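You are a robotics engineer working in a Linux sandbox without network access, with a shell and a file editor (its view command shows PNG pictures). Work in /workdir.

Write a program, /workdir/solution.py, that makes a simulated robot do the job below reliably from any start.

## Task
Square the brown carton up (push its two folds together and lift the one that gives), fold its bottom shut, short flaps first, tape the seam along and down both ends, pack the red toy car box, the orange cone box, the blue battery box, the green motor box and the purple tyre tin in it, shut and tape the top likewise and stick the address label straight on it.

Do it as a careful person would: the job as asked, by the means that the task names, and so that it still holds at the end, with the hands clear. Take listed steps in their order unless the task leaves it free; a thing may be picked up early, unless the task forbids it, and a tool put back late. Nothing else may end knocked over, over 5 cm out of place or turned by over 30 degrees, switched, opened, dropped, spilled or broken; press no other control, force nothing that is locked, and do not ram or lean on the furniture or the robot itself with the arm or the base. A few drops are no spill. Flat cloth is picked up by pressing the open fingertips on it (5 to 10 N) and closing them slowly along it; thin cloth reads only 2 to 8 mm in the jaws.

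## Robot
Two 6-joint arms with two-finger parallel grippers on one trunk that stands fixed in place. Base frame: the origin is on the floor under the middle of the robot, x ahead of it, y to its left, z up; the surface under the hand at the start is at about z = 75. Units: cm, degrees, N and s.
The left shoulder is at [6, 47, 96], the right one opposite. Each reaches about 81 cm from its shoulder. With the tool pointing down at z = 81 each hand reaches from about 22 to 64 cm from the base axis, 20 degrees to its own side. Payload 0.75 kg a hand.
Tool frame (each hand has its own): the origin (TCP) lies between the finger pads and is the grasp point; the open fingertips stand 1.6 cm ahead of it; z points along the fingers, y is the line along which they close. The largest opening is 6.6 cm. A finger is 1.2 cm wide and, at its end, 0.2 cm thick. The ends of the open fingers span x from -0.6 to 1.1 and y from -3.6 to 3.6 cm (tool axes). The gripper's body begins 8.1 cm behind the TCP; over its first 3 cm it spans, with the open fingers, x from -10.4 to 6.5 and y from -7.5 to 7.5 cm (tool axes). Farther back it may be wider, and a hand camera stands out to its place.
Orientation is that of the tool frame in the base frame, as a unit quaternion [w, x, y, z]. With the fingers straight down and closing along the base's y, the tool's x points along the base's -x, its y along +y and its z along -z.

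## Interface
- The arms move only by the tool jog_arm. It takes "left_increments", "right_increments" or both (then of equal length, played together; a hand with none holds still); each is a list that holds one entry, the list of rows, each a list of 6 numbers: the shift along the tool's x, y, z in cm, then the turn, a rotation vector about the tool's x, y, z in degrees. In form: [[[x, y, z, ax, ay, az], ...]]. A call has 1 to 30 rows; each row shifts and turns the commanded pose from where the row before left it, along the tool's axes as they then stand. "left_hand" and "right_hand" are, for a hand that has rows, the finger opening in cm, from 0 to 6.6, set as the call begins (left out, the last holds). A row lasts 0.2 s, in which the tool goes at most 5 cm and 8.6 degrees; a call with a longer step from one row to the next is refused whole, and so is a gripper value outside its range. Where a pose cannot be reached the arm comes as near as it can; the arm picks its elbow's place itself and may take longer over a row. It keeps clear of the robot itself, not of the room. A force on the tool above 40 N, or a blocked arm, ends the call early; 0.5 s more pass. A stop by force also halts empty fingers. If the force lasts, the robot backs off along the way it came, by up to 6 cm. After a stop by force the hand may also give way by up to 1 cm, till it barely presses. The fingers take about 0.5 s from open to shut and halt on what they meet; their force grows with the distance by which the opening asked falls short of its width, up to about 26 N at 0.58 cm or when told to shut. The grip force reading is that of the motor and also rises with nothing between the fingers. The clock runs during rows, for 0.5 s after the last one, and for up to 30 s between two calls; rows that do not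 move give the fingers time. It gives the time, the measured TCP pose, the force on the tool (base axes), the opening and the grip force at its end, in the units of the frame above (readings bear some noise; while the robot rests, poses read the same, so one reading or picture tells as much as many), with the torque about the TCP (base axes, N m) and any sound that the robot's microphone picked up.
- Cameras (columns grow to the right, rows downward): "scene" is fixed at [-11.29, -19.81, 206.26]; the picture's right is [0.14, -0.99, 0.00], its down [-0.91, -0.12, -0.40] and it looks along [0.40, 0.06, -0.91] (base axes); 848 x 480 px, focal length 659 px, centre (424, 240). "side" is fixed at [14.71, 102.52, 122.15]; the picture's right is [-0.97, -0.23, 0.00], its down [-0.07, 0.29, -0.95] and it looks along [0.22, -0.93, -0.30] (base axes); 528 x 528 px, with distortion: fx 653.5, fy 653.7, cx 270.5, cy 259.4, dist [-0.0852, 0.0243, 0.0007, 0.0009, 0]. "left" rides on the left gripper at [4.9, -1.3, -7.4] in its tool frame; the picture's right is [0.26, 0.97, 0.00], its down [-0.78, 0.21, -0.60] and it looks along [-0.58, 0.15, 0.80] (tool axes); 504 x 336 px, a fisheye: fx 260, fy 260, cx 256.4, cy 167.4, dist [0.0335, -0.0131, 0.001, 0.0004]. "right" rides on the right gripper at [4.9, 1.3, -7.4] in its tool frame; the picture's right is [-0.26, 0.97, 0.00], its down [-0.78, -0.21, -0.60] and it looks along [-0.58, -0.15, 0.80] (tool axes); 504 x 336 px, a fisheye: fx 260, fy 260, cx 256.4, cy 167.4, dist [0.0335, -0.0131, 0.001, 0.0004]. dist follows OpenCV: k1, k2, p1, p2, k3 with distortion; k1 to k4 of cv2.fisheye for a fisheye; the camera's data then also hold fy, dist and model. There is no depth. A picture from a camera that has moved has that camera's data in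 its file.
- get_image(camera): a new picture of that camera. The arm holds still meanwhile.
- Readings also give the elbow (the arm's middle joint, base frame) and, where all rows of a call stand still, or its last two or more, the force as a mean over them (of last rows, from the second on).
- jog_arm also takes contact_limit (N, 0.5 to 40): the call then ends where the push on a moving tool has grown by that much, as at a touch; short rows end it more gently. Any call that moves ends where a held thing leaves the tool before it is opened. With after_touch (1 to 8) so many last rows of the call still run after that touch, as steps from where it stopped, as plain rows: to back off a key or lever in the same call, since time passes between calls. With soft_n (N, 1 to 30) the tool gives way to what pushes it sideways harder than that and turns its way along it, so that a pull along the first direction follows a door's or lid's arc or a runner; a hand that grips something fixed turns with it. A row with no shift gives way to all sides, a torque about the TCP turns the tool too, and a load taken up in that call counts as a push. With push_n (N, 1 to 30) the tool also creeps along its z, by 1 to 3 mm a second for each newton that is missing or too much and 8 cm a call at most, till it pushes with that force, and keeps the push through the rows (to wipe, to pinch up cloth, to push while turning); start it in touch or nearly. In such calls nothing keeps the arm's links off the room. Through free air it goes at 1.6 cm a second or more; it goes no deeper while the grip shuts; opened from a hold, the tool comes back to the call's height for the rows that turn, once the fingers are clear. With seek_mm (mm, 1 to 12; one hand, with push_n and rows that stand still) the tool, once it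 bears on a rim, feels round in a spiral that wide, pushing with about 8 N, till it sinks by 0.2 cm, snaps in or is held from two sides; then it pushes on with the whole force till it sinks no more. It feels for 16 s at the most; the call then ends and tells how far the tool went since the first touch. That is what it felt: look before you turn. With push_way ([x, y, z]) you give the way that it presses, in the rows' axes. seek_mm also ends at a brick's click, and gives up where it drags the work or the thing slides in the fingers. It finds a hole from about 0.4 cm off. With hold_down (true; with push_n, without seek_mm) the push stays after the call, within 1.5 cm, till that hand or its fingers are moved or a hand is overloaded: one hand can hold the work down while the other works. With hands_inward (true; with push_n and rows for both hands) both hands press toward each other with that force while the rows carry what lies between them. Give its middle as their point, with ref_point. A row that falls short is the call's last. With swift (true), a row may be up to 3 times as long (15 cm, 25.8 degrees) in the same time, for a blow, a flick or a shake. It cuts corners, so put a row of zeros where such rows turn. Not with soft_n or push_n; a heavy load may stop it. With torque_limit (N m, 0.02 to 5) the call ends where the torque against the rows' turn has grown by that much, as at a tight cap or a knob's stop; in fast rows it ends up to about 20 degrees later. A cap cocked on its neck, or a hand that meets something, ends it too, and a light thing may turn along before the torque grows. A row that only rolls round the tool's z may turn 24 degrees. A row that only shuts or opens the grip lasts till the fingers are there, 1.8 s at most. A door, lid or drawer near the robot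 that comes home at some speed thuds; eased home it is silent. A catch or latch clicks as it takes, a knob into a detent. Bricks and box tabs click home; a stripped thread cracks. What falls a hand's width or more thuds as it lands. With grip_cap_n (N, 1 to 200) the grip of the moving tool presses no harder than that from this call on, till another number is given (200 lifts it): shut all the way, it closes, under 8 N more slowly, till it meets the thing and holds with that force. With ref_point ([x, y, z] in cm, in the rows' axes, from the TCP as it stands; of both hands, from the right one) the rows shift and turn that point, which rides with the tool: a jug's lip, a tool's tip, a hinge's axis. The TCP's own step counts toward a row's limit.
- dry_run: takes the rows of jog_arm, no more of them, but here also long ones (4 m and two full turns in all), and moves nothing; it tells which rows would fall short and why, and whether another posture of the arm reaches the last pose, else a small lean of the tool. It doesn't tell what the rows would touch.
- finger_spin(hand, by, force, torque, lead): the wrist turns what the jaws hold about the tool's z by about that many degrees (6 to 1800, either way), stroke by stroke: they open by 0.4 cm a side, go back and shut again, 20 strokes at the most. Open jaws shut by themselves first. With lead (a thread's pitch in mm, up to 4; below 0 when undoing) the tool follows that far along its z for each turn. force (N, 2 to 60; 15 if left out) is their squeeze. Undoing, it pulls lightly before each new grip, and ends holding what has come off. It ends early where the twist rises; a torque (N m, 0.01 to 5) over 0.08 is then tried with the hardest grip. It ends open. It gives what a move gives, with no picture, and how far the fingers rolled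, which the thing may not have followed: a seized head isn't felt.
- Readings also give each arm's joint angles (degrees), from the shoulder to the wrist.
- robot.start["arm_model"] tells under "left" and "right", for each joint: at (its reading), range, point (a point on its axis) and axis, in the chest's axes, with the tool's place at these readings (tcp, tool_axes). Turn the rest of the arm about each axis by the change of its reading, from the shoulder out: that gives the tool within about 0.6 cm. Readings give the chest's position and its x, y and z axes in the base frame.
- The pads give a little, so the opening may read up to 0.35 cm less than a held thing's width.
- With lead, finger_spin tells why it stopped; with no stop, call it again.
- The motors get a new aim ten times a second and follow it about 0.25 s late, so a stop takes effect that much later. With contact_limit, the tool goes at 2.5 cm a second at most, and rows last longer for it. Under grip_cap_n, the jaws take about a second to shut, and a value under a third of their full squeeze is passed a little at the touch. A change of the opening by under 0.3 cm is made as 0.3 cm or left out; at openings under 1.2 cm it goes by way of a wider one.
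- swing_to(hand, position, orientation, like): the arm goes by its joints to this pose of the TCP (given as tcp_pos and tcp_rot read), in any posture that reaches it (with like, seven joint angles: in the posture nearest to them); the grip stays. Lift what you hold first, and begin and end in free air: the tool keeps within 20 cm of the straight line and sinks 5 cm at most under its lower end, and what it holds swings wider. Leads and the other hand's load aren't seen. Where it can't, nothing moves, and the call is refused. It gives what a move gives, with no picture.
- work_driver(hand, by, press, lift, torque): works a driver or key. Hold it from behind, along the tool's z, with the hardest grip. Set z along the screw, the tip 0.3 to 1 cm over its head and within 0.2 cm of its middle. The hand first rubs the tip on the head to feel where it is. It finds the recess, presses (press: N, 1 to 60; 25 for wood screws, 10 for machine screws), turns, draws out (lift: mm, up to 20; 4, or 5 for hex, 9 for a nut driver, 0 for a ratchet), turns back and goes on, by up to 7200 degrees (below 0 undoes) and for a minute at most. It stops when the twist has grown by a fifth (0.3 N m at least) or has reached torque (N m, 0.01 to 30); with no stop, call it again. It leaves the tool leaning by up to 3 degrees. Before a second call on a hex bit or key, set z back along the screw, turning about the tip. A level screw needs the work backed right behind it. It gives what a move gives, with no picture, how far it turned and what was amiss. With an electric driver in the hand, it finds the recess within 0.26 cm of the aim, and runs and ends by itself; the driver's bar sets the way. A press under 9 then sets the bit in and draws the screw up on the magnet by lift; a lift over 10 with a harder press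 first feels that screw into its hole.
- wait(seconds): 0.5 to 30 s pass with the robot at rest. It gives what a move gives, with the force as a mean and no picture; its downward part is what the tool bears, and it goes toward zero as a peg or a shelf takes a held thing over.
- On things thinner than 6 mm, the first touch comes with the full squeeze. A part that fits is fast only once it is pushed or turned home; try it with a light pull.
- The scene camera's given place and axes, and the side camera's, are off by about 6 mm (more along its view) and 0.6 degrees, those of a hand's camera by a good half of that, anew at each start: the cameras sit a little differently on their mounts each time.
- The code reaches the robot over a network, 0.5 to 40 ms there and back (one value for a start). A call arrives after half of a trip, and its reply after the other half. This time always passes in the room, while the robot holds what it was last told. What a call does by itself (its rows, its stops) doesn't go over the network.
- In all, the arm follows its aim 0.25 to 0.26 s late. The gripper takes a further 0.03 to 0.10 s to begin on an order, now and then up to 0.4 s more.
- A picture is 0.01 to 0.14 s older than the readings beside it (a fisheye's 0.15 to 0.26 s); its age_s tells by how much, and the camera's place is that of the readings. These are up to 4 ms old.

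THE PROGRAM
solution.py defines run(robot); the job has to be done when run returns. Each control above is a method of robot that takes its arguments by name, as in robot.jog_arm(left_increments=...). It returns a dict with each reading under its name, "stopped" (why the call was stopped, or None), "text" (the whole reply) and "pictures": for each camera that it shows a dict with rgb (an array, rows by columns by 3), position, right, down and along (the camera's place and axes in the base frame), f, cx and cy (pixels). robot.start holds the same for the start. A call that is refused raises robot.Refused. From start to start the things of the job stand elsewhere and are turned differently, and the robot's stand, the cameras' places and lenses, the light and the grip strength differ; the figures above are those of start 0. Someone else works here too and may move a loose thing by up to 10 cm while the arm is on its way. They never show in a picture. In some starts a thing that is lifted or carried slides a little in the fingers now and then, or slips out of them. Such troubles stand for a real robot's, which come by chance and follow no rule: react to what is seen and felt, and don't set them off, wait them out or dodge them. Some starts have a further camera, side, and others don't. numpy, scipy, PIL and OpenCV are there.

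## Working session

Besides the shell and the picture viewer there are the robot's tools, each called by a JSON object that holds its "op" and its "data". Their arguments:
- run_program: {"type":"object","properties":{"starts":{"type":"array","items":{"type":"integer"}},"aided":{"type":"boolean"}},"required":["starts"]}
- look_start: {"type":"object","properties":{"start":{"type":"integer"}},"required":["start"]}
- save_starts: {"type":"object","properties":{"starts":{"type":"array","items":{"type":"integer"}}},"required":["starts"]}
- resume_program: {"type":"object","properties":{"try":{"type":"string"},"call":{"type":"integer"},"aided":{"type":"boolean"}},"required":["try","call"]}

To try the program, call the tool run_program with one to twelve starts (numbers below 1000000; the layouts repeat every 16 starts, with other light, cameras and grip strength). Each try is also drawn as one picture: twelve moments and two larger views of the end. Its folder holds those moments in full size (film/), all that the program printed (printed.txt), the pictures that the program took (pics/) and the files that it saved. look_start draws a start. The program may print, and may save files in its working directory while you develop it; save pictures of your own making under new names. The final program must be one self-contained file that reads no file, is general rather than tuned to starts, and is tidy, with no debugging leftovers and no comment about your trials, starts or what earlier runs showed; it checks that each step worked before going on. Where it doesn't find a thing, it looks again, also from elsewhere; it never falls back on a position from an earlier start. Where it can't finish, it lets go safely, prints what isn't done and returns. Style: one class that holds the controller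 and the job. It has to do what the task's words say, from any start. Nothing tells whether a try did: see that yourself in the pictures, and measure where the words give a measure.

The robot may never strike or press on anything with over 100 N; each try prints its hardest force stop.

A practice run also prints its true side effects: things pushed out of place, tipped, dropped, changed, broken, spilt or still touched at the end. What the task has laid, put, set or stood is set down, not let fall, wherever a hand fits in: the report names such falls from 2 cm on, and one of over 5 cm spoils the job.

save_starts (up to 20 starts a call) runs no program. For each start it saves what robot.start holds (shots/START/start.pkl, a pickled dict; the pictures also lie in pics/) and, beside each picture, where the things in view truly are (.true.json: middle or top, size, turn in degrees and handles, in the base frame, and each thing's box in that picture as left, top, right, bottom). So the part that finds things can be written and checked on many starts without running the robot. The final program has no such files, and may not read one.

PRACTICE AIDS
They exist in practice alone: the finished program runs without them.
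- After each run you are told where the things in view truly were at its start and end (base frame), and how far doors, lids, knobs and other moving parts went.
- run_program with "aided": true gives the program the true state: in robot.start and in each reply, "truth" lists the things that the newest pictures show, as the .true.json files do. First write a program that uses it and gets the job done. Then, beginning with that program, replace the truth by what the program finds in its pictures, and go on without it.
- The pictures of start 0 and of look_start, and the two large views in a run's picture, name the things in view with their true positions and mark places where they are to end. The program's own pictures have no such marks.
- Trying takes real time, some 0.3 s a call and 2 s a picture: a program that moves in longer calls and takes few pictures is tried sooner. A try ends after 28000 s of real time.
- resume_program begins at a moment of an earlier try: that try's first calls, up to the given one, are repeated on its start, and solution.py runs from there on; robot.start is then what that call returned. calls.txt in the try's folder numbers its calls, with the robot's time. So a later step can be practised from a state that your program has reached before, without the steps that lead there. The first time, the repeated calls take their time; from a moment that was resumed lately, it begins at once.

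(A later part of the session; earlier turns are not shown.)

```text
truly, at the start (base frame, cm): brown carton middle [51.6, -11.4, 75.2], turned -95.0 degrees; red toy car box middle [42.7, 24.3, 77.2], turned -90.0 degrees; brown carton inside top [47.1, -11.0, 82.8], turned -95.0 degrees; orange cone box middle [50.1, 24.7, 77.0], turned -90.0 degrees; blue battery box middle [57.0, 21.5, 77.2], turned -90.0 degrees; green motor box middle [51.1, 13.5, 76.9], turned -90.0 degrees; purple tyre tin middle [43.1, 13.1, 77.2], turned -90.0 degrees; address label middle [68.2, 12.8, 82.5], turned -85.0 degrees; brown carton left bottom flap middle [43.4, -7.2, 75.8], turned to 0.0 degrees (shut 90.0, open 0.0); grey order tray middle [49.5, 19.5, 75.6], turned -90.0 degrees; brown carton front bottom flap middle [42.7, -10.7, 75.2], turned to 0.0 degrees (shut 90.0, open 0.0); brown carton back bottom flap middle [41.5, -25.6, 76.1], turned to 0.0 degrees (shut 90.0, open 0.0); brown carton left wall middle [51.8, -7.9, 75.8], turned to 2.0 degrees (shut 90.0, open 0.0); brown carton back wall middle [50.4, -26.3, 76.1], turned to 178.0 degrees (shut 90.0, open 0.0)
truly, at the end (base frame, cm): brown carton middle [44.3, -5.6, 80.3], turned -15.0 degrees; red toy car box middle [48.2, -11.4, 77.5], turned -104.0 degrees; brown carton inside top [42.3, -13.0, 75.8], turned -15.0 degrees; orange cone box middle [38.1, -8.1, 77.3], turned 78.0 degrees; blue battery box middle [43.5, -9.2, 77.2], turned 75.0 degrees; green motor box middle [36.3, -15.3, 77.2], turned -106.0 degrees; purple tyre tin middle [42.0, -16.6, 77.1], turned -79.0 degrees; address label middle [68.2, 12.8, 82.5], turned -85.0 degrees; brown carton right top flap middle [53.2, -16.0, 88.8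], turned to 2.3 degrees (shut 90.0, open 0.0); brown carton left top flap middle [31.9, -10.2, 88.8], turned to 1.8 degrees (shut 90.0, open 0.0); brown carton left wall middle [31.8, -10.2, 80.3], turned to 88.0 degrees (shut 90.0, open 0.0); brown carton back top flap middle [40.9, -20.1, 89.1], turned to 7.5 degrees (shut 90.0, open 0.0); brown carton right wall middle [53.4, -16.0, 80.3], turned to 88.0 degrees (shut 90.0, open 0.0); brown carton left bottom flap middle [35.5, -11.0, 75.6], turned to 89.7 degrees (shut 90.0, open 0.0); brown carton front top flap middle [44.4, -5.6, 89.2], turned to -1.3 degrees (shut 90.0, open 0.0); brown carton back wall middle [40.8, -20.6, 80.2], turned to 92.0 degrees (shut 90.0, open 0.0)
truly, parts that move: brown carton left bottom flap turns from 90 (shut) to 0 (open) degrees: 0 at the start, 0 to 109.3 on the way, 89.7 at the end; brown carton front bottom flap turns from 90 (shut) to 0 (open) degrees: 0 at the start, -3.7 to 90.3 on the way, 90 at the end; brown carton back bottom flap turns from 90 (shut) to 0 (open) degrees: 0 at the start, -2.5 to 90.4 on the way, 89.8 at the end; brown carton left wall turns from 90 (shut) to 0 (open) degrees: 2 at the start, 2 to 91 on the way, 88 at the end; brown carton back wall turns from 90 (shut) to 0 (open) degrees: 178 at the start, 89 to 178 on the way, 92 at the end; brown carton left top flap turns from 90 (shut) to 0 (open) degrees: 0 at the start, -1.4 to 1.8 on the way, 1.8 at the end; brown carton front top flap turns from 90 (shut) to 0 (open) degrees: 0 at the start, -7.3 to 1.2 on the way, -1.3 at the end; reverse button slides from 0 (shut) to 2 (open) mm: -0 at the start, -0 to -0 on the way, -0 at the end
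While folding its bottom shut: the left flap is jammed
While taping its bottom: some of the tape is missing
While packing the blue box: the blue box is not between the fingers
While folding its top shut: an arm was stopped on its way (stopped in row 16 (right hand): the force on the tool passed its limit at 40 N (the readings are from after the stop); the commanded pose is now the measured one)
While folding its top shut: an arm was stopped on its way (stopped in row 19 (right hand): the arm was blocked (hand on something outside); the commanded pose is now the measured one)
While folding its top shut: an arm was stopped on its way (stopped in row 17 (right hand): the force on the tool passed its limit at 40 N (the readings are from after the stop); the commanded pose is now the measured one)
FAIL folding its top shut 907

start 173: the program ran to its end; ended at 1346 s after 710 calls; force stops 0; side effects: none; picture: runs/118_start173/film.png
truly, at the start (base frame, cm): brown carton middle [40.5, -11.5, 75.2], turned -84.0 degrees; red toy car box middle [32.7, 24.3, 77.2], turned -90.0 degrees; brown carton inside top [36.0, -11.9, 82.8], turned -84.0 degrees; orange cone box middle [40.1, 24.7, 77.0], turned -90.0 degrees; blue battery box middle [47.0, 21.5, 77.2], turned -90.0 degrees; green motor box middle [41.1, 13.5, 76.9], turned -90.0 degrees; purple tyre tin middle [33.1, 13.1, 77.2], turned -90.0 degrees; address label middle [60.9, 12.3, 82.5], turned -89.0 degrees; brown carton left bottom flap middle [31.7, -8.8, 75.8], turned to 0.0 degrees (shut 90.0, open 0.0); brown carton left wall middle [40.1, -8.0, 75.8], turned to 2.0 degrees (shut 90.0, open 0.0); brown carton front bottom flap middle [31.6, -12.3, 75.2], turned to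 0.0 degrees (shut 90.0, open 0.0); grey order tray middle [39.5, 19.5, 75.6], turned -90.0 degrees; brown carton left top flap middle [48.6, -7.1, 75.8], turned to 0.0 degrees (shut 90.0, open 0.0); brown carton front top flap middle [49.3, -10.6, 75.2], turned to 0.0 degrees (shut 90.0, open 0.0); brown carton back bottom flap middle [33.0, -27.2, 76.1], turned to 0.0 degrees (shut 90.0, open 0.0); brown carton back wall middle [41.9, -26.4, 76.1], turned to 178.0 degrees (shut 90.0, open 0.0)
truly, at the end (base frame, cm): brown carton middle [42.4, -4.7, 80.2], turned -11.0 degrees; red toy car box middle [47.2, -10.7, 77.5], turned -100.0 degrees; brown carton inside top [41.0, -12.3, 75.8], turned -11.0 degrees; orange cone box middle [36.3, -7.7, 77.3], turned 80.0 degrees; blue battery box middle [42.0, -8.5, 77.1], turned -101.0 degrees; green motor box middle [34.9, -15.7, 77.2], turned -102.0 degrees; purple tyre tin middle [40.7, -16.7, 77.1], turned -10.0 degrees; address label middle [41.5, -9.5, 85.5], turned -101.0 degrees; brown carton left top flap middle [33.9, -10.9, 84.9], turned to 90.0 degrees (shut 90.0, open 0.0); brown carton left wall middle [30.1, -10.2, 80.2], turned to 88.9 degrees (shut 90.0, open 0.0); brown carton back top flap middle [40.5, -16.1, 85.3], turned to 89.6 degrees (shut 90.0, open 0.0); brown carton back wall middle [39.8, -19.9, 80.2], turned to 91.1 degrees (shut 90.0, open 0.0); brown carton left bottom flap middle [33.9, -10.9, 75.5], turned to 89.7 degrees (shut 90.0, open 0.0); grey order tray middle [39.5, 19.5, 75.6], turned -90.0 degrees; brown carton front top flap middle [41.7, -8.5, 85.3], turned to 90.3 degrees (shut 90.0, open 0.0)
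truly, parts that move: brown carton left bottom flap turns from 90 (shut) to 0 (open) degrees: 0 at the start, 0 to 108.2 on the way, 89.7 at the end; brown carton left wall turns from 90 (shut) to 0 (open) degrees: 2 at the start, 2 to 91.5 on the way, 88.9 at the end; brown carton front bottom flap turns from 90 (shut) to 0 (open) degrees: 0 at the start, -2.7 to 90.4 on the way, 90 at the end; brown carton left top flap turns from 90 (shut) to 0 (open) degrees: 0 at the start, 0 to 110.7 on the way, 90 at the end; brown carton front top flap turns from 90 (shut) to 0 (open) degrees: 0 at the start, -1.5 to 90.4 on the way, 90.3 at the end; brown carton back bottom flap turns from 90 (shut) to 0 (open) degrees: 0 at the start, -2.8 to 90.4 on the way, 90 at the end; brown carton back wall turns from 90 (shut) to 0 (open) degrees: 178 at the start, 88.5 to 178 on the way, 91.1 at the end; brown carton right bottom flap turns from 90 (shut) to 0 (open) degrees: -0 at the start, -0 to 98.6 on the way, 89.7 at the end
ALL DONE

start 175: the program ran to its end; ended at 974 s after 555 calls; force stops 0; side effects: none; picture: runs/118_start175/film.png
truly, at the start (base frame, cm): red toy car box middle [44.9, 7.0, 77.2], turned 96.0 degrees; brown carton inside top [39.2, -20.9, 82.8], turned -112.0 degrees; orange cone box middle [37.6, 5.8, 77.0], turned 96.0 degrees; blue battery box middle [30.4, 8.2, 77.2], turned 96.0 degrees; green motor box middle [35.3, 16.8, 76.9], turned 96.0 degrees; purple tyre tin middle [43.3, 18.1, 77.2], turned 96.0 degrees; address label middle [57.7, 2.5, 82.5], turned -87.0 degrees; brown carton left bottom flap middle [36.8, -16.1, 75.8], turned to 0.0 degrees (shut 90.0, open 0.0); brown carton front bottom flap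 middle [35.1, -19.2, 75.2], turned to 0.0 degrees (shut 90.0, open 0.0); brown carton left wall middle [44.7, -19.3, 75.8], turned to 2.0 degrees (shut 90.0, open 0.0); grey order tray middle [37.6, 11.0, 75.6], turned 96.0 degrees; brown carton back bottom flap middle [29.6, -33.2, 76.1], turned to 0.0 degrees (shut 90.0, open 0.0); brown carton back wall middle [37.8, -36.5, 76.1], turned to 178.0 degrees (shut 90.0, open 0.0); brown carton right bottom flap middle [28.6, -36.6, 75.4], turned to -0.0 degrees (shut 90.0, open 0.0); brown carton left top flap middle [52.6, -22.4, 75.8], turned to 0.0 degrees (shut 90.0, open 0.0); brown carton front top flap middle [51.6, -25.8, 75.2], turned to 0.0 degrees (shut 90.0, open 0.0)
truly, at the end (base frame, cm): brown carton middle [39.4, -21.1, 80.2], turned -1.0 degrees; red toy car box middle [45.0, -25.7, 77.5], turned -91.0 degrees; brown carton inside top [39.3, -28.8, 75.8], turned -1.0 degrees; orange cone box middle [34.5, -25.9, 77.3], turned 89.0 degrees; blue battery box middle [39.8, -25.0, 77.2], turned 89.0 degrees; green motor box middle [34.5, -32.6, 77.3], turned -91.0 degrees; purple tyre tin middle [40.4, -32.9, 77.2], turned 87.0 degrees; address label middle [57.7, 2.5, 82.5], turned -87.0 degrees; brown carton back top flap middle [39.8, -36.3, 89.2], turned to 0.3 degrees (shut 90.0, open 0.0); brown carton left top flap middle [28.4, -28.5, 88.8], turned to 0.1 degrees (shut 90.0, open 0.0); brown carton right top flap middle [50.8, -28.8, 88.8], turned to -0.0 degrees (shut 90.0, open 0.0); brown carton front top flap middle [39.4, -20.9, 89.1], turned to -1.4 degrees (shut 90.0, open 0.0); brown carton back wall middle [39.8, -36.4, 80.4], turned to 92.3 degrees (shut 90.0, open 0.0); grey order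 tray middle [37.6, 11.0, 75.6], turned 96.0 degrees; brown carton left wall middle [28.4, -28.6, 80.3], turned to 87.7 degrees (shut 90.0, open 0.0); brown carton right wall middle [50.8, -28.9, 80.3], turned to 87.7 degrees (shut 90.0, open 0.0)
truly, parts that move: brown carton left bottom flap turns from 90 (shut) to 0 (open) degrees: 0 at the start, 0 to 114.7 on the way, 89.7 at the end; brown carton front bottom flap turns from 90 (shut) to 0 (open) degrees: 0 at the start, -2.6 to 90.4 on the way, 90 at the end; brown carton left wall turns from 90 (shut) to 0 (open) degrees: 2 at the start, 2 to 92 on the way, 87.7 at the end; brown carton back bottom flap turns from 90 (shut) to 0 (open) degrees: 0 at the start, -1.5 to 90.4 on the way, 89.5 at the end; brown carton back wall turns from 90 (shut) to 0 (open) degrees: 178 at the start, 88 to 178 on the way, 92.3 at the end; brown carton right bottom flap turns from 90 (shut) to 0 (open) degrees: -0 at the start, -0 to 100.3 on the way, 89.7 at the end; brown carton left top flap turns from 90 (shut) to 0 (open) degrees: 0 at the start, 0 to 0.1 on the way, 0.1 at the end; brown carton front top flap turns from 90 (shut) to 0 (open) degrees: 0 at the start, -5.4 to 2.8 on the way, -1.4 at the end
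While folding its top shut: the carton has been moved
While folding its top shut: the carton has been moved
While folding its top shut: the carton has been moved
FAIL folding its top shut 555
```

```bash
cd /workdir; ls runs | tail -15; wc -l p/*.py; cat s/r s/l
```

```text
116_start7
116_start8
117_start7
118_start160
118_start161
118_start162
118_start164
118_start165
118_start166
118_start168
118_start169
118_start171
118_start172
118_start173
118_start175
   225 p/00_geo.py
   252 p/10_see.py
   227 p/20_move.py
   111 p/25_cal.py
   162 p/30_square.py
    97 p/33_carry.py
   128 p/35_flaps.py
   278 p/40_tape.py
   115 p/45_pack.py
    81 p/50_label.py
    72 p/90_run.py
    88 p/95_dev.py
    53 p/mock.py
    37 p/mockpatch.py
  1926 total
#!/bin/bash
# r RUN PATTERN [n]: short log lines
grep -E "$2" runs/$1*/log.txt | sed -E 's/ [a-z][a-z]=[-0-9]*//g; s/ t90//; s/^runs.[0-9]*_start//; s/.log.txt//' | cut -c1-${4:-220} | head -${3:-40}
#!/bin/bash
# l RUN FROM TO [WIDTH]: log lines, short
sed -n "${2:-1},${3:-999}p" /workdir/runs/$1*/log.txt | sed -E 's/ (bb|fb|lb|rb|lt|rt|bt|ft)=90//g; s/ [lr]w=(8[7-9]|9[0-2])//g; s/  +/ /g; s/\[ /[/g; s/ \]/]/g; s/-0\. /0 /g; s/ t90//; s/, /,/g; s/ l\[[-0. 123]*\]//; s/ r\[[-0. 123]*\]//; s/stopped in row//' | cut -c1-${4:-170}
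```

```bash
cd /workdir; cat p/25_cal.py p/33_carry.py
```

```text
    # ------------------------------------------------------------ finding things

    def find(self, name, views, reach=12, turned=20):
        """Looks for a thing around its place in these pictures; tells whether it shows there."""
        place, _, share = match(views, self.looks[name], self.place[name], reach, turned)
        shows = share > (0.35 if name in GOODS else 0.5)
        if shows:
            self.place[name] = place
        return shows

    def seek(self, name, views, reach=12, turned=20):
        """Finds a thing in these pictures, or else farther off and from elsewhere; gives the pictures that showed it."""
        for toward in ((0, 0, 1), (-1, 0, 1), (0, 1, 1), (0, -1, 1), None):
            if self.find(name, views, reach, turned):
                return views
            require(toward, f'the {name} is not to be seen')
            hand, reach, turned = 'left' if self.place[name][1] > -5 else 'right', np.maximum(reach, 20), max(turned, 45)
            self.park()
            views = [self.look('scene')]
            self.travel(**{hand: self.vantage(hand, spot(self.place[name])[0], unit(toward), 45), hand + '_hand': 6.6})
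            views.append(self.look(hand))

    def confirm(self, name):
        """Makes sure from above that a thing has not been moved since it was found."""
        views, before = [self.look('scene')], self.place[name]
        colour, solids = self.looks[name]
        place, score, _ = match(views, self.looks[name], before, 12, 14)
        gain = score - agreement(views, colour, [within(before, points) for points in solids])[0]
        self.say('confirm', apart(place, before), gain, cams=())
        if apart(place, before) > 1.5 and gain > 40:
            self.place[name] = place
            raise RuntimeError(f'the {name} has been moved')

    def take_stock(self, overview):
        """Finds the table's edge and the things of the job."""
        plane = grid(vec(35, -5, TABLE), np.eye(3), (22, 55), 4)
        wood = np.percentile(sample(overview, plane, likeness(overview, 'yellow')), 75, axis=0)
        self.place['table'] = vec(plane[0, np.argmin(np.cumsum(wood - 0.3)), 0], 0, 0)
        for name, middle, reach, turned in (('carton', (45, -15), (20, 30), 45), ('purple tin', (42, 10), (24, 35), 0),
                                            ('label', (55, 5), (22, 35), 40), ('tape gun', (48, -48), (20, 22), 50)):
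            self.place[name] = vec(*middle, 0)
            self.seek(name, [overview], reach, turned)
        for name in GOODS:
            self.place[name] = self.place['purple tin']
            self.seek(name, [overview], 22, 90)
        self.place['tray'] = np.mean([self.place[name] for name in GOODS], axis=0) * (1, 1, 0)
        self.seek('tray', [overview], 8, 90)

    def get_bearings(self):
        """Finds the things, and learns where the hands and the cameras truly are."""
        for _ in range(3):
            self.park()
            self.gains['scene'] = balance([self.look('scene')])
            overview, views = self.look('scene'), []
            self.take_stock(overview)
            amber = cv2.dilate((likeness(overview, 'amber') > 0).astype('uint8'), np.ones((7, 7)))
            self.no_amber = amber * unhidden(overview, [within(self.place['tape gun'], slab(44, 14, 0, 6))]) == 0
            for hand, share, tilts in (
                    ('left', 0.3, ((0, 40, -120), (-60, 60, 0), (-120, 40, -120), (30, 40, 120), (-90, 40, 120), (0, 60, -60))),
                    ('right', 0.7, ((60, 60, 0), (90, 60, -60), (0, 45, 120), (-30, 60, -120), (120, 40, 120), (90, 40, -120)))):
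                target = spot((1 - share) * self.place['tray'] + share * self.place['carton'])[0]
                for tilt in tilts:
                    pose = self.viewpoint(hand, target, pointing(*tilt), 34)
                    if leeway(hand, pose) > 4 and self.deficit(hand, pose) < 0:
                        self.travel(**{hand: pose})
                        views.append(self.look(hand))
                self.gains[hand] = balance([seen for seen in views if seen['name'] == hand])
                self.park(hand)
            if self.calibrate(overview, views):
                return self.take_stock(self.look('scene'))
        raise RuntimeError('the cameras do not agree')

    def calibrate(self, overview, views):
        """Finds the errors of joints and cameras that make the views agree with the overview; tells whether they do."""
        spreads = np.r_[[1.2, 0.6, 0.8, 2.5, 1.6, 0.8] * 2, [0.5, 0.5, 0.8, 0.5, 0.5, 0.5], [0.3] * 12]
        marks = [(pixel(overview, within(self.place[name], point)), within(self.place[name], point), name, half)
                 for name in MARKS for point, half in MARKS[name]]
        first = np.array([mark[1] for mark in marks])

        def arranged(errors):
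            parts = (errors * spreads).reshape(5, 6)
            offset, camera_error = dict(zip(SIDE, parts)), dict(zip(('scene', *SIDE), parts[2:]))
            scene, *hands = [self.placed(seen, offset, camera_error) for seen in (overview, *views)]
            rays = (first - overview['position']) @ overview['axes'] @ scene['axes'].T
            return offset, camera_error, scene, hands, cast(scene, scene['position'] + rays, first)

        def misses(errors):
            *_, hands, points = arranged(errors)
            return np.vstack([pixel(seen, points[list(found)]) - np.reshape(list(found.values()), (-1, 2))
                              for seen, found in zip(hands, sightings)])

        def residuals(errors):
            miss = misses(errors) / tolerance
            square = (miss ** 2).sum(1, keepdims=True) + 1e-9
            return np.append(2 * miss * np.sqrt(np.log1p(square) / square), errors)

        errors = np.zeros(len(spreads))
        for reach, tolerances in ((6, (12, 4)), (2, (2,)), (1, (1.5,))):
            _, _, scene, hands, points = arranged(errors)
            sightings = [{index: at for index, (point, (_, _, name, half)) in enumerate(zip(points, marks))
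                          if (at := recognise(scene, seen, point, turn(Z, self.place[name][2]), half, reach)) is not None}
                         for seen in hands]
            for tolerance in tolerances:
                errors = least_squares(residuals, errors, ftol=1e-4).x
        self.offset, self.camera_error = arranged(errors)[:2]
        for hand in SIDE:
            self.aim[hand] = self.pose(hand)
        owners = np.repeat([seen['name'] for seen in views], [len(found) for found in sightings])
        good = np.linalg.norm(misses(errors), axis=1) < 2
        return all(good[owners == hand].sum() >= max(12, 0.6 * (owners == hand).sum()) for hand in SIDE)


    # ------------------------------------------------------------ moving the carton

    def tray_edge(self):
        return within(self.place['tray'], LOOKS['tray'][1][0])[:, 1].min()

    def bench(self):
        """The place at which both hands can work on the carton's upper end."""
        return vec(np.interp(self.place['table'][0], (15, 23, 31, 37), (36, 41, 41, 46)), min(-12, self.tray_edge() - 13.5), -5)

    def berth(self):
        """The place at which the carton is packed."""
        return vec(self.bench()[0] - 2, min(-19, self.tray_edge() - 27), 0)

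    def course(self, place, tip=0, yaw=0, lift=2.0):
        """The poses by which the carton goes to a place just above the table, tipped forward and turned on the way."""
        poses, start = [], self.place['carton']
        for t in np.linspace(0, 1, 13):
            axes = turn(Z, yaw * np.interp(t, (0.3, 1), (0, 1))) @ turn(Y, tip * np.interp(t, (0, 0.7), (0, 1))) @ self.attitude
            poses.append(shifted(self.body(start + t * (place - start), axes), lift * Z))
        self.place['carton'], self.former = place, (self.attitude, self.upper, self.lower)
        self.note(axes, self.upper, self.lower)
        return poses + [self.body()]

    def carry(self, along, slant, place, **way):
        """Takes the carton to a place by its upper right flap, gripped so far along it with the tool at this slant."""
        grasp = turn(Y, -slant) @ DOWN

        def on_flap(body, back=0.0):
            return body[0] + body[1] @ (vec(along, -7.7, 10.6) - back * grasp[:, 2]), body[1] @ grasp

        self.travel(right=shifted(on_flap(self.body(), 6), 1.5 * Z), right_hand=6.6)
        self.confirm('carton')
        self.move(right=[shifted(on_flap(self.body(), 1.5), 1.0 * Z), on_flap(self.body())], step=1.5)
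        self.grip('right', 0, touching=['right'], grip_cap_n=200)
        self.say('taken', self.opening('right'))
        require(0.12 < self.opening('right') < 0.8, 'the flap is not between the fingers')
        self.move(right=[on_flap(body) for body in self.course(place, **way)], step=1.5, angle=5, touching=['right'])
        self.say('carried', self.opening('right'))
        self.grip('right', 4)
        self.move(right=on_flap(self.body(), 6))
        self.find_carton()

    def upright(self):
        return self.attitude[2, 2] > 0.5

    def bring(self, place):
        """Takes the upright carton to a place, unless it is about there."""
        def there():
            return apart(self.place['carton'], place) < 4.5 and abs(self.place['carton'][2] - place[2]) < 13

        if not there():
            self.carry(0, 10, place, lift=0.2 if self.lower == SHUT else 2)
        require(there(), 'the carton has not come to its place')

    def stand_up(self):
        """Stands the lying carton on its far end, with its seam away from the robot."""
        if not self.upright():
            self.carry(1, 20, self.bench(), tip=90, yaw=-90)
        require(self.upright(), 'the carton has not stood up')

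    def tip_forward(self):
        """Takes the carton between both hands and sets it on its far wall."""
        def clasping(bodies, gap, force=0):
            return {hand: [pushing(tip_at(middle + axes @ vec(1.2 * side - 3.4, side * (7.85 + gap), 0.5),
                                          axes @ pointing(-90 * side, 0, -10 * side)), -side * force * axes[:, 1])
                           for middle, axes in bodies] for hand, side in SIDE.items()}

        self.travel(**{hand: shifted(poses[0], 4 * Z) for hand, poses in clasping([self.body()], 4).items()}, left_hand=6.6, right_hand=6.6)
        self.confirm('carton')
        self.move(**clasping([self.body()], 1.5), step=1.5)
        for gap in np.arange(0.6, -2.5, -0.4):
            self.move(**clasping([self.body()], gap), step=0.5, touching=SIDE)
            held = (self.lag('left') - self.lag('right'))[1]
            if held > 1:
                break
        require(held > 1, 'the carton is not between the hands')
        gap += held / 2
        self.move(**clasping([self.body()], gap, 7), step=0.5)
        self.say('clasped', gap, held)
        course = self.course(self.place['carton'] * (1, 1, 0), tip=90)
        leaving = clasping([self.body()], gap), clasping([self.body()], 4)
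        self.note(turn(Y, -90), OPEN, SHUT)
        self.move(**clasping(course, gap, 7), step=1, angle=4)
        self.say('tipped')
        self.move(**leaving[0], step=0.5, touching=SIDE)
        self.move(**leaving[1], step=1)
        self.find_carton()

    def turn_over(self):
        """Sets the carton on its far wall and then on its taped end, at the place for packing."""
        if self.upper == SHUT:
            self.tip_forward()
        if not self.upright():
            self.carry(2, -12, self.berth(), tip=90)
        require(self.upright() and self.lower == SHUT, 'the carton has not turned over')
```

```bash
cd /workdir; cat p/00_geo.py p/10_see.py
```

```text
"""Squares a flat carton up, folds and tapes its bottom, packs it, shuts and tapes its top and labels it.

Lengths are in cm and angles in degrees. A pose is a pair of a position and a matrix whose columns are the axes.
"""
import cv2
import numpy as np
from scipy.optimize import least_squares, minimize
from scipy.spatial.transform import Rotation

X, Y, Z = np.eye(3)
SIDE = {'left': 1, 'right': -1}
TABLE = 75.0
TRIES = 5                                               # of each step


def require(condition, complaint):
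    if not condition:
        raise RuntimeError(complaint)


# ---------------------------------------------------------------- geometry

def vec(*values):
    return np.array(values, float)


def unit(v):
    return np.asarray(v, float) / np.linalg.norm(v)


def sin(angle):
    return np.sin(np.radians(angle))


def cos(angle):
    return np.cos(np.radians(angle))


def spin(vector):
    """The rotation that a rotation vector stands for."""
    return Rotation.from_rotvec(vector, degrees=True).as_matrix()


def turn(axis, angle):
    return spin(unit(axis) * angle)


def spin_of(axes):
    return Rotation.from_matrix(axes).as_rotvec(degrees=True)


def heading(v):
    return np.degrees(np.arctan2(v[1], v[0]))


def wrapped(angle):
    return (angle + 180) % 360 - 180


def frame(z, y):
    """Axes with this z, and with y as near to the given one as can be."""
    z = unit(z)
    x = unit(np.cross(y, z))
    return np.column_stack([x, np.cross(z, x), z])


def pointing(azimuth, dip, roll=0):
    """Tool axes that point along an azimuth and dip under the level; at roll 0 the hand's camera is underneath."""
    return turn(Z, azimuth) @ frame([cos(dip), 0, -sin(dip)], Y) @ turn(Z, roll)


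DOWN = pointing(0, 90)


def tip_at(point, axes, across=0.0):
    """The pose that puts the fingertips' middle, or a spot so far along the jaws' line, at the point."""
    return point - axes @ (TIP + across * Y), axes


def shifted(pose, by):
    return pose[0] + by, pose[1]


def pushing(pose, force):
    """The pose together with the force that the hand is to exert there."""
    return pose[0], pose[1], np.asarray(force, float)


def blend(a, b, t):
    force = sum(share * pose[2] for share, pose in ((1 - t, a), (t, b)) if len(pose) > 2) + np.zeros(3)
    return a[0] + (b[0] - a[0]) * t, a[1] @ spin(spin_of(a[1].T @ b[1]) * t), force


def block(low, high, pitch=1.5):
    """Points on the faces of a box."""
    lines = [np.linspace(a, b, int(np.ceil((b - a) / pitch)) + 1) for a, b in zip(low, high)]
    points = np.stack(np.meshgrid(*lines), -1).reshape(-1, 3)
    return points[(np.isclose(points, low) | np.isclose(points, high)).any(1)]


# ---------------------------------------------------------------- the arms

LIMITS = vec((-175, -104, 8, -175, 4, -175), (175, 70, 178, 175, 126, 175))
FRICTION = vec(0.14, 0.60, 0.43, 0.14, 0.22, 0.18)      # lag of each joint behind its command
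FRICTION_PER_LOAD = vec(0, 0.06, 0, 0.1, 0, 0)
SAG_PER_LOAD = vec(0, 0.2, 0.11, 0.48, 0.25, 0)
GIVE = vec(0.3, 0.3, 0.2, 0.8, 0.6, 3.3)                # how far each joint gives way to a torque of 1 N m
TIP = vec(0.25, 0, 1.6)                                 # the middle of the fingertips, in the tool's axes
BODY = [block((-3.3, -7.5, -10), (3.3, 7.5, -7.8)), block((3.5, -2.9, -9), (6.4, 2.9, -6.8)),
        block((-10.8, -2.2, -14), (-6, 2.2, -10)), block((-3, -3, -23), (3, 3, -10))]


def hand_parts(pose, opening):
    """Points on each of the fingers, the gripper's rail, its camera, its motor and the wrist."""
    fingers = [[(0.25 + x * (0.85 + 0.3 * back), y * (opening / 2 + outer * (0.2 + 0.42 * back)), 1.6 - back)
                for back in range(9) for x in (-1, 0, 1) for outer in (0, 1)] for y in (-1, 1)]
    return [part @ pose[1].T + pose[0] for part in fingers + BODY]


def hand_points(pose, opening=6.6):
    return np.vstack(hand_parts(pose, opening))


def shoulder(hand):
    return vec(6, 47 * SIDE[hand], 96)


def links(hand, q):
    """The tool's pose at these joint angles, and each joint's point and axis."""
    sign, base = -SIDE[hand], shoulder(hand)
    out = vec(cos(sign * q[0]), sin(sign * q[0]), 0)
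    across = vec(-out[1], out[0], 0)
    elbow = base + 30.59 * (out * sin(q[1] + 11.2) + Z * cos(q[1] + 11.2))
    fore = out * sin(q[1] + q[2]) + Z * cos(q[1] + q[2])
    wrist = elbow + 30 * fore
    bend = turn(fore, sign * q[3]) @ across
    z = turn(bend, q[4]) @ fore
    pose = wrist + 20 * z, frame(z, turn(z, sign * q[5]) @ bend)
    return (pose, np.array([base, base, elbow, wrist, wrist, wrist]),
            np.array([sign * Z, across, across, sign * fore, bend, sign * z]))


def forward(hand, q):
    return links(hand, q)[0]


def inverse(hand, pose):
    """The joint angles that give this pose, or None where it is too far off."""
    (point, axes), sign = pose[:2], -SIDE[hand]
    z, y = axes[:, 2], axes[:, 1]
    reach = point - 20 * z - shoulder(hand)
    span = np.linalg.norm(reach)
    if not 5 < span < 60.5:
        return None
    out = unit(reach * (1, 1, 0))
    across = vec(-out[1], out[0], 0)
    upper = np.degrees(np.arctan2(reach @ out, reach[2]) - np.arccos((30.59 ** 2 + span ** 2 - 900) / (61.18 * span)))
    fore = (reach - 30.59 * (out * sin(upper) + Z * cos(upper))) / 30
    under = np.cross(across, fore)
    roll = heading((z @ under, z @ across))
    bend = across * cos(roll) - under * sin(roll)
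    return vec(sign * heading(out), upper - 11.2, heading((fore[2], fore @ out)) % 360 - upper + 11.2, sign * roll,
               np.degrees(np.arccos(np.clip(z @ fore, -1, 1))), sign * heading((bend @ y, np.cross(bend, y) @ z)))


def leeway(hand, pose, offset=0):
    """How far the nearest joint is from its limit at this pose; negative where the pose is out of reach."""
    q = inverse(hand, pose)
    return -99.0 if q is None else np.min((q - offset - LIMITS) * ((1,), (-1,)))


def easiest(hand, poses):
    """The first of the poses that is well within the joints' limits, or else the one that is most so."""
    return max(poses, key=lambda pose: min(leeway(hand, pose), 15))


def lead(hand, q, way, forces=()):
    """What the joints' commands must be ahead by, against friction and weight and to exert forces at points of the tool."""
    (point, axes), points, pins = links(hand, q)

    def torques(where, force):
        return (np.cross(where - points, force / 100) * pins).sum(1)

    load = sum(torques(middle, -9.81 * mass * Z) * (np.arange(6) < count)
               for middle, mass, count in (((points[1] + points[2]) / 2, 0.9, 2), ((points[2] + points[3]) / 2, 0.8, 3),
                                           (point - 10 * axes[:, 2], 0.9, 6)))
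    return ((FRICTION + FRICTION_PER_LOAD * np.abs(load)) * way - SAG_PER_LOAD * load
            + GIVE * sum(torques(point + axes @ where, force) for where, force in forces))


# ---------------------------------------------------------------- cameras

def pixel(camera, points):
    """Where points fall in a camera's picture."""
    local = (np.asarray(points, float) - camera['position']) @ camera['axes']
    k = camera.get('dist')
    if camera.get('model') == 'fisheye':
        radius = np.hypot(local[..., 0], local[..., 1]) + 1e-9
        angle = np.arctan2(radius, local[..., 2])
        bent = angle * (1 + k[0] * angle ** 2 + k[1] * angle ** 4 + k[2] * angle ** 6 + k[3] * angle ** 8)
        flat = local[..., :2] * (np.where(angle < 1.4, bent, 9) / radius)[..., None]
    else:
        flat = local[..., :2] / np.maximum(local[..., 2:], 1)
        if k is not None:
            square = (flat ** 2).sum(-1, keepdims=True)
            flat = flat * (1 + k[0] * square + k[1] * square ** 2)
    return flat * (camera['f'], camera.get('fy', camera['f'])) + (camera['cx'], camera['cy'])


def nudged(camera, error):
    """The camera moved by three lengths and turned by three angles, along and about its own axes."""
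    return {**camera, 'position': camera['position'] + camera['axes'] @ error[:3],
            'axes': camera['axes'] @ spin(error[3:])}


def grid(middle, axes, half, scale):
    """Points on a rectangle, scale to a cm: columns run along the first axis, rows along the second."""
    a, b = np.meshgrid(*[np.arange(-round(h * scale), round(h * scale) + 1) / scale for h in half])
    return middle + a[..., None] * axes[:, 0] + b[..., None] * axes[:, 1]


def sample(camera, points, image=None):
    """The picture's colours, or those of an image like it, at a grid of points."""
    at = pixel(camera, points).astype('float32')
    return cv2.remap(camera['rgb'] if image is None else image, at[..., 0], at[..., 1], cv2.INTER_LINEAR)


def cast(camera, points, origin, normal=Z):
    """Where the camera's rays through the points meet a plane whose normal points toward it."""
    rays = points - camera['position']
    return camera['position'] + rays * (((origin - camera['position']) @ normal) / np.minimum(rays @ normal, -0.5))[..., None]


# ---------------------------------------------------------------- colours and outlines

WOOD = vec(1.116, 1, 0.719)                             # the table's colour, which serves as a white balance
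COLOURS = {'red': (0, 18, 0.42, 9), 'orange': (40, 19, 0.55, 9), 'blue': (-108, 25, 0.35, 9),
           'green': (145, 35, 0.3, 9), 'purple': (-62, 25, 0.35, 9), 'brown': (46, 13, 0.2, 0.7),
           'amber': (21, 38, 0.55, 9),
           'grey': (-127, 45, 0.07, 0.3), 'yellow': (75, 22, 0.17, 0.7)}    # hue, its leeway, least and most chroma


def balance(views):
    """What a camera's colours must be multiplied by, going by the bare wood in its pictures."""
    plane = grid(vec(48, -5, TABLE), np.eye(3), (20, 60), 1)
    logs = np.log(np.vstack([sample(seen, plane, cv2.blur(seen['rgb'], (3, 3))).reshape(-1, 3) for seen in views]) + 0.5)
    ratios = logs[logs[:, 1] > 3.7] - logs[logs[:, 1] > 3.7, 1:2]
    ratios = ratios[(np.abs(ratios - np.log(WOOD)) < (0.25, 1, 0.2)).all(1)]
    wood = np.percentile(ratios, 20, axis=0)
    for _ in range(8):
        wood = np.median(ratios[np.abs(ratios[:, 0] - wood[0]) < 0.04], axis=0)
    return WOOD / np.exp(wood)


def tint(rgb, gains):
    """Hue, chroma and the brightness beside that of wood and card; glare changes neither of the first two."""
    red, green, blue = cv2.split(cv2.GaussianBlur((rgb * gains).astype('float32'), (0, 0), 0.7))
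    hue, chroma = heading((red - green, green - blue)), np.hypot(red - green, green - blue)
    light = (red + green + blue) / 3 + 2
    level = np.percentile(np.append(light[(np.abs(hue - 60) < 22) & (chroma > 0.2 * light) & (light > 30)], 90), 65)
    return hue, chroma / np.minimum(light, level), light / level


def likeness(seen, colour):
    """From 1 for the colour down to -1 for another; greys, as of the robot or of print, hardly count."""
    hue, chroma, light = seen['tint']
    if colour == 'white':
        depth = np.minimum((light - 1.2) / 0.35, (0.2 - chroma / light) / 0.06)
    else:
        middle, slack, least, most = COLOURS[colour]
        depth = np.minimum((slack - np.abs(wrapped(hue - middle))) / 6,
                           np.minimum(chroma - least, most - chroma) / (0.25 * least))
    if colour == 'orange':      # card in deep shade is as vivid, but yellower
        depth = np.minimum(depth, (np.interp(light, (0.5, 0.85), (34, 65)) - hue) / 6)
    other = np.interp(chroma / np.maximum(light, 1) ** 2, (0.15, 0.25), (0.25, 1))
    return ((np.clip(0.5 + depth / 2, 0, 1) * (1 + other) - other) * seen['clear']).astype('float32')


def unhidden(seen, solids):
    """1 for the pixels that none of the convex solids covers, else 0."""
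    mask = np.ones(seen['rgb'].shape[:2], 'uint8')
    for points in solids:
        cv2.fillConvexPoly(mask, cv2.convexHull(np.round(pixel(seen, points)).astype('int32')), 0)
    return mask


def corners(low, high):
    return block(low, high, 1000)


def slab(length, width, low, high):
    return corners((-length / 2, -width / 2, low), (length / 2, width / 2, high))


def drum(radius, low, high):
    return np.array([(radius * cos(a), radius * sin(a), z) for a in range(0, 360, 20) for z in (low, high)])


def spot(place):
    """The pose on the table that a place, which is x, y and a heading, stands for."""
    return vec(place[0], place[1], TABLE), turn(Z, place[2])


def within(place, points):
    """Points given in the axes of a place, in the base's."""
    middle, axes = spot(place)
    return middle + np.asarray(points, float) @ axes.T


def outline(camera, solids, plane):
    """How much of each cell of a grid the convex solids cover, as the camera sees them."""
    mask, cell = np.zeros(plane.shape[:2], 'uint8'), np.array([plane[0, 1], plane[1, 0]]) - plane[0, 0]
    normal = unit(np.cross(*cell))
    for points in solids:
        flat = (cast(camera, points, plane[0, 0], normal) - plane[0, 0]) @ cell.T / (cell[0] @ cell[0])
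        cv2.fillConvexPoly(mask, cv2.convexHull(np.round(flat * 16).astype('int32')), 255, cv2.LINE_AA, 4)
    return mask.astype('float32') / 255


def rim(mask, width):
    return cv2.dilate(mask, np.ones((2 * width + 1,) * 2, 'uint8')) - mask


def search(seen, colour, solids, middle, reach, headings, scale=3):
    """The place within reach of the middle where the solids best cover a patch of the colour."""
    points = np.vstack(solids)
    height, radius = TABLE + points[:, 2].mean(), np.ceil(np.linalg.norm(np.ptp(points, axis=0)) * 0.7 + 2)
    middle, reach = vec(*middle[:2], height), np.broadcast_to(reach, 2)
    weights = sample(seen, grid(middle, np.eye(3), reach + radius, scale), likeness(seen, colour))
    plane, best = grid(middle, np.eye(3), (radius, radius), scale), []
    for angle in headings:
        mask = outline(seen, [within((*middle[:2], angle), points) for points in solids], plane)
        _, score, _, at = cv2.minMaxLoc(cv2.matchTemplate(weights, mask - 0.7 * rim(mask, scale), cv2.TM_CCORR))
        best.append((score, *(middle[:2] + vec(*at) / scale - reach), angle))
    return vec(*max(best)[1:])


def facing(seen, colour, solids, scale=6):
    """A grid about the solids that faces the camera, and what each cell adds to a score in square cm of the colour."""
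    points = np.vstack(solids)
    middle = (points.min(0) + points.max(0)) / 2
    axes = frame(seen['position'] - middle, seen['axes'][:, 1])
    flat = (cast(seen, points, middle, axes[:, 2]) - middle) @ axes
    plane = grid(middle, axes, np.minimum(np.abs(flat).max(0)[:2] + 4, 45), scale)
    return plane, sample(seen, plane, likeness(seen, colour)) / scale ** 2


def agreement(views, colour, solids):
    """The score of the solids' outline in all views, and the share of it that shows the colour in the best view."""
    score = share = 0
    for seen in views:
        plane, weights = facing(seen, colour, solids)
        mask = outline(seen, solids, plane)
        score += np.vdot(mask, weights)
        share = max(share, np.vdot(mask, weights > 0) / (max(np.vdot(mask, weights != 0), mask.sum() / 2) + 1))
    return score, share


def fit(views, colour, model, guess, steps):
    """Adjusts the figures that shape and place a model's solids till they cover the colour; gives them and the agreement."""
    layers = [(seen, *facing(seen, colour, model(guess))) for seen in views]

    def cost(change):
        solids = model(guess + change * steps)
        return 0.02 * change @ change - sum(np.vdot(outline(seen, solids, plane), weights) for seen, plane, weights in layers)

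    change = np.zeros(len(guess))
    for size in (1, -0.5, 0.25):
        simplex = change + size * np.vstack([0 * change, np.eye(len(change))])
        change = minimize(cost, change, method='Nelder-Mead',
                          options={'initial_simplex': simplex, 'xatol': 0.03, 'fatol': 1}).x
    return guess + change * steps, *agreement(views, colour, model(guess + change * steps))


def match(views, looks, around, reach, turned):
    """Like fit, for the place of a thing with these looks that is within reach of a place and turned by so much at most."""
    colour, solids = looks
    headings = around[2] + np.linspace(-turned, turned, 2 * round(turned / 7) + 1)
    return max((fit(views, colour, lambda at: [within(at, points) for points in solids],
                    search(seen, colour, solids, around, reach, headings), vec(0.5, 0.5, 4)) for seen in views),
               key=lambda result: result[1])


def apart(a, b):
    return np.linalg.norm(a[:2] - b[:2])


# ---------------------------------------------------------------- the things

GOODS = {'red box': (8.5, 4.0, 3.6), 'orange box': (7.0, 4.2, 3.2), 'blue box': (6.0, 3.1, 3.6),
         'green box': (5.0, 3.6, 3.0), 'purple tin': (4.9, 4.9, 3.6)}
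SLOTS = {'red box': (5.7, 2.4), 'orange box': (-5.7, 3.15), 'blue box': (0, 3.6),        # along the seam and across it
         'green box': (-5.6, -3.9), 'purple tin': (0.2, -4.0)}
LOOKS = {'carton': ('brown', [slab(25.4, 37.2, 0.2, 0.8)]),      # colour, and the solids that have it
         'tray': ('grey', [slab(23, 24, 0.2, 1.1)]),
         'label': ('white', [slab(11.4, 7.6, 7.48, 7.52)]),
         'tape gun': ('red', [drum(3.7, 5.3, 5.4), corners((-19.3, -4.0, 1.8), (-6.1, -2.0, 4.0))]),
         **{name: (name.split()[0], [drum(length / 2, 0.2, 0.2 + height) if length == width
                                     else slab(length, width, 0.2, 0.2 + height)])
            for name, (length, width, height) in GOODS.items()}}
BULK = {'platform': [corners((-42, -62, 0), (17.5, 62, 8.3))],   # solids to keep clear of, if not those above
        'table': [corners((42, -70, 0), (90, 70, 12)), corners((49, -70, 0), (90, 70, 27)), corners((29, 28, 0), (90, 70, 15))],
        'label': [slab(11.4, 7.6, 0, 7.6), slab(12, 12, 0, 7.6) + 2.6 * X],
        'tape gun': [slab(10.8, 6, 0, 5.5), slab(6, 10.8, 0, 5.5), slab(8.8, 8.8, 0, 5.5),
                     corners((-19.5, -4.2, 0), (0, -1.8, 4.2)), corners((-8.5, -4, 0), (0, 1.5, 1)),
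                     corners((0, -7.2, 0), (11.8, 0, 5.5))]}
MARKS = {'carton': [((x, y, z), (2, 2)) for x in (-12.5, 12.5) for y, z in ((18.4, 0.7), (-18.4, 0.9), (3.6, 1))]
                   + [((x, 3.6, 1.1), (2.3, 2)) for x in (-5, 5)],      # level patches to recognise, and half sizes
         'tray': [((x, y, 0.9), (2, 2)) for x in (-11, 11) for y in (-11.5, 11.5)],
         'label': [((x, 0, 7.5), (2.5, 3.4)) for x in (-3, 3)],
         'tape gun': [((0, 0, 5.4), (4, 4))],
         **{name: [((0, 0, 0.4 + height), vec(length, width) * (0.35 if length == width else 0.45))]
            for name, (length, width, height) in GOODS.items()}}

GUN_GRASP, GUN_MIDDLE, ROLLER = vec(-8.4, -3, 2.3), vec(0, -1, 2.9), vec(10.5, -5.7, 2.9)      # in the gun's axes
SWING = 37.0                                            # how far it swings down in the hand, till its butt meets the camera
GUN = [drum(5.3, 0.5, 5.3), LOOKS['tape gun'][1][1],                                         # roll, handle and tape
       np.array([(x, y, z) for x, y in ((5, 1.3), (9.4, -6.6), (9.8, -6.8)) for z in (0.5, 5.3)])]

UPRIGHT = np.eye(3)                                     # the carton's own x runs along its seam, z to its upper end
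LYING = np.column_stack([Y, -Z, -X])
OPEN, AJAR, SHUT = (0, 0, 0, 0), (90, 90, 40, 40), (90, 90, 90, 90)      # of an end's far, near, left and right flap
SEAM, NEAR, FAR = 0, -1, 1                              # the faces that the tape runs over
WALL, TOP = 12.6, 1.9                                   # where the roller's axis lies on them
RIM = 4.65                                              # from the carton's middle to its short flaps' hinges


def panels(axes, upper, lower, square=90):
    """The walls and flaps of the carton with these axes, about its middle."""
    sheets = []
    for index, (out, apart, half, high) in enumerate(((X, 11.3, 7.5, RIM), (-X, 11.3, 7.5, RIM),
                                                      (Y, 7.8, 11, 5.1), (-Y, 7.8, 11, 5.1))):
        hinges = [out * apart + np.outer((-half, half), np.cross(Z, out)) + end * high * Z for end in (1, -1)]
        sheets.append(np.vstack(hinges))
        for hinge, end, angle in zip(hinges, (1, -1), (upper[index], lower[index])):
            sheets.append(np.vstack([hinge, hinge + 7.65 * (end * Z * cos(angle) - out * sin(angle))]))
    shear = np.column_stack([X, vec(cos(square), sin(square), 0), Z])
    return np.array(sheets) @ (axes @ shear).T


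def resting(solids):
    return [points - np.vstack(solids)[:, 2].min() * Z for points in solids]


def gun_pose(at):
    """The pose of the gun that rests on the table at a place, pitched and rolled by two more angles."""
    axes = turn(Z, at[2]) @ turn(Y, at[3]) @ turn(X, at[4])
    return vec(at[0], at[1], TABLE - (np.vstack(BULK['tape gun']) @ axes[2]).min()), axes


def gun_solids(at):
    middle, axes = gun_pose(at)
    return [middle + points @ axes.T for points in GUN]


def lie_of_gun(views, around, reach):
    """The place, pitch and roll of the gun that lies within reach of a place, or None if its red handle does not show there."""
    starts = [np.r_[match(views, ('amber', [points - TABLE * Z for points in gun_solids((0, 0, 0, *lie))]), around, reach, 175)[0], lie]
              for lie in ((0, 0), (30, 0), (0, 180), (30, 180), (-5, 90), (-20, -90), (20, -90))]
    at = max((fit(views, 'amber', gun_solids, start, vec(0.7, 0.7, 4, 5, 8)) for start in starts), key=lambda result: result[1])[0]
    return at if agreement(views, 'red', gun_solids(at)[1:2])[1] > 0.45 else None


def recognise(reference, seen, middle, axes, half, reach, scale=5):
    """The pixel at which a level patch of the reference picture shows in another picture, or None."""
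    distance = np.linalg.norm(middle - seen['position'])
    if distance > 65 or not np.all(np.abs(pixel(seen, middle) / (seen['cx'], seen['cy']) - 1) < 1):
        return None
    pattern = sample(reference, grid(middle, axes, half, scale))
    scores = cv2.matchTemplate(sample(seen, grid(middle, axes, np.add(half, reach), scale)),
                               cv2.GaussianBlur(pattern, (0, 0), distance / 100), cv2.TM_CCOEFF_NORMED)
    _, best, _, (column, row) = cv2.minMaxLoc(scores)
    if best < 0.72 or not (0 < row < scores.shape[0] - 1 and 0 < column < scores.shape[1] - 1):
        return None
    at = [index + (a - c) / (2 * (a - 2 * b + c) - 1e-6)
          for index, (a, b, c) in ((column, scores[row, column - 1:column + 2]), (row, scores[row - 1:row + 2, column]))]
    return pixel(seen, middle + axes[:, :2] @ (at - (vec(*scores.shape[::-1]) - 1) / 2) / scale)
```

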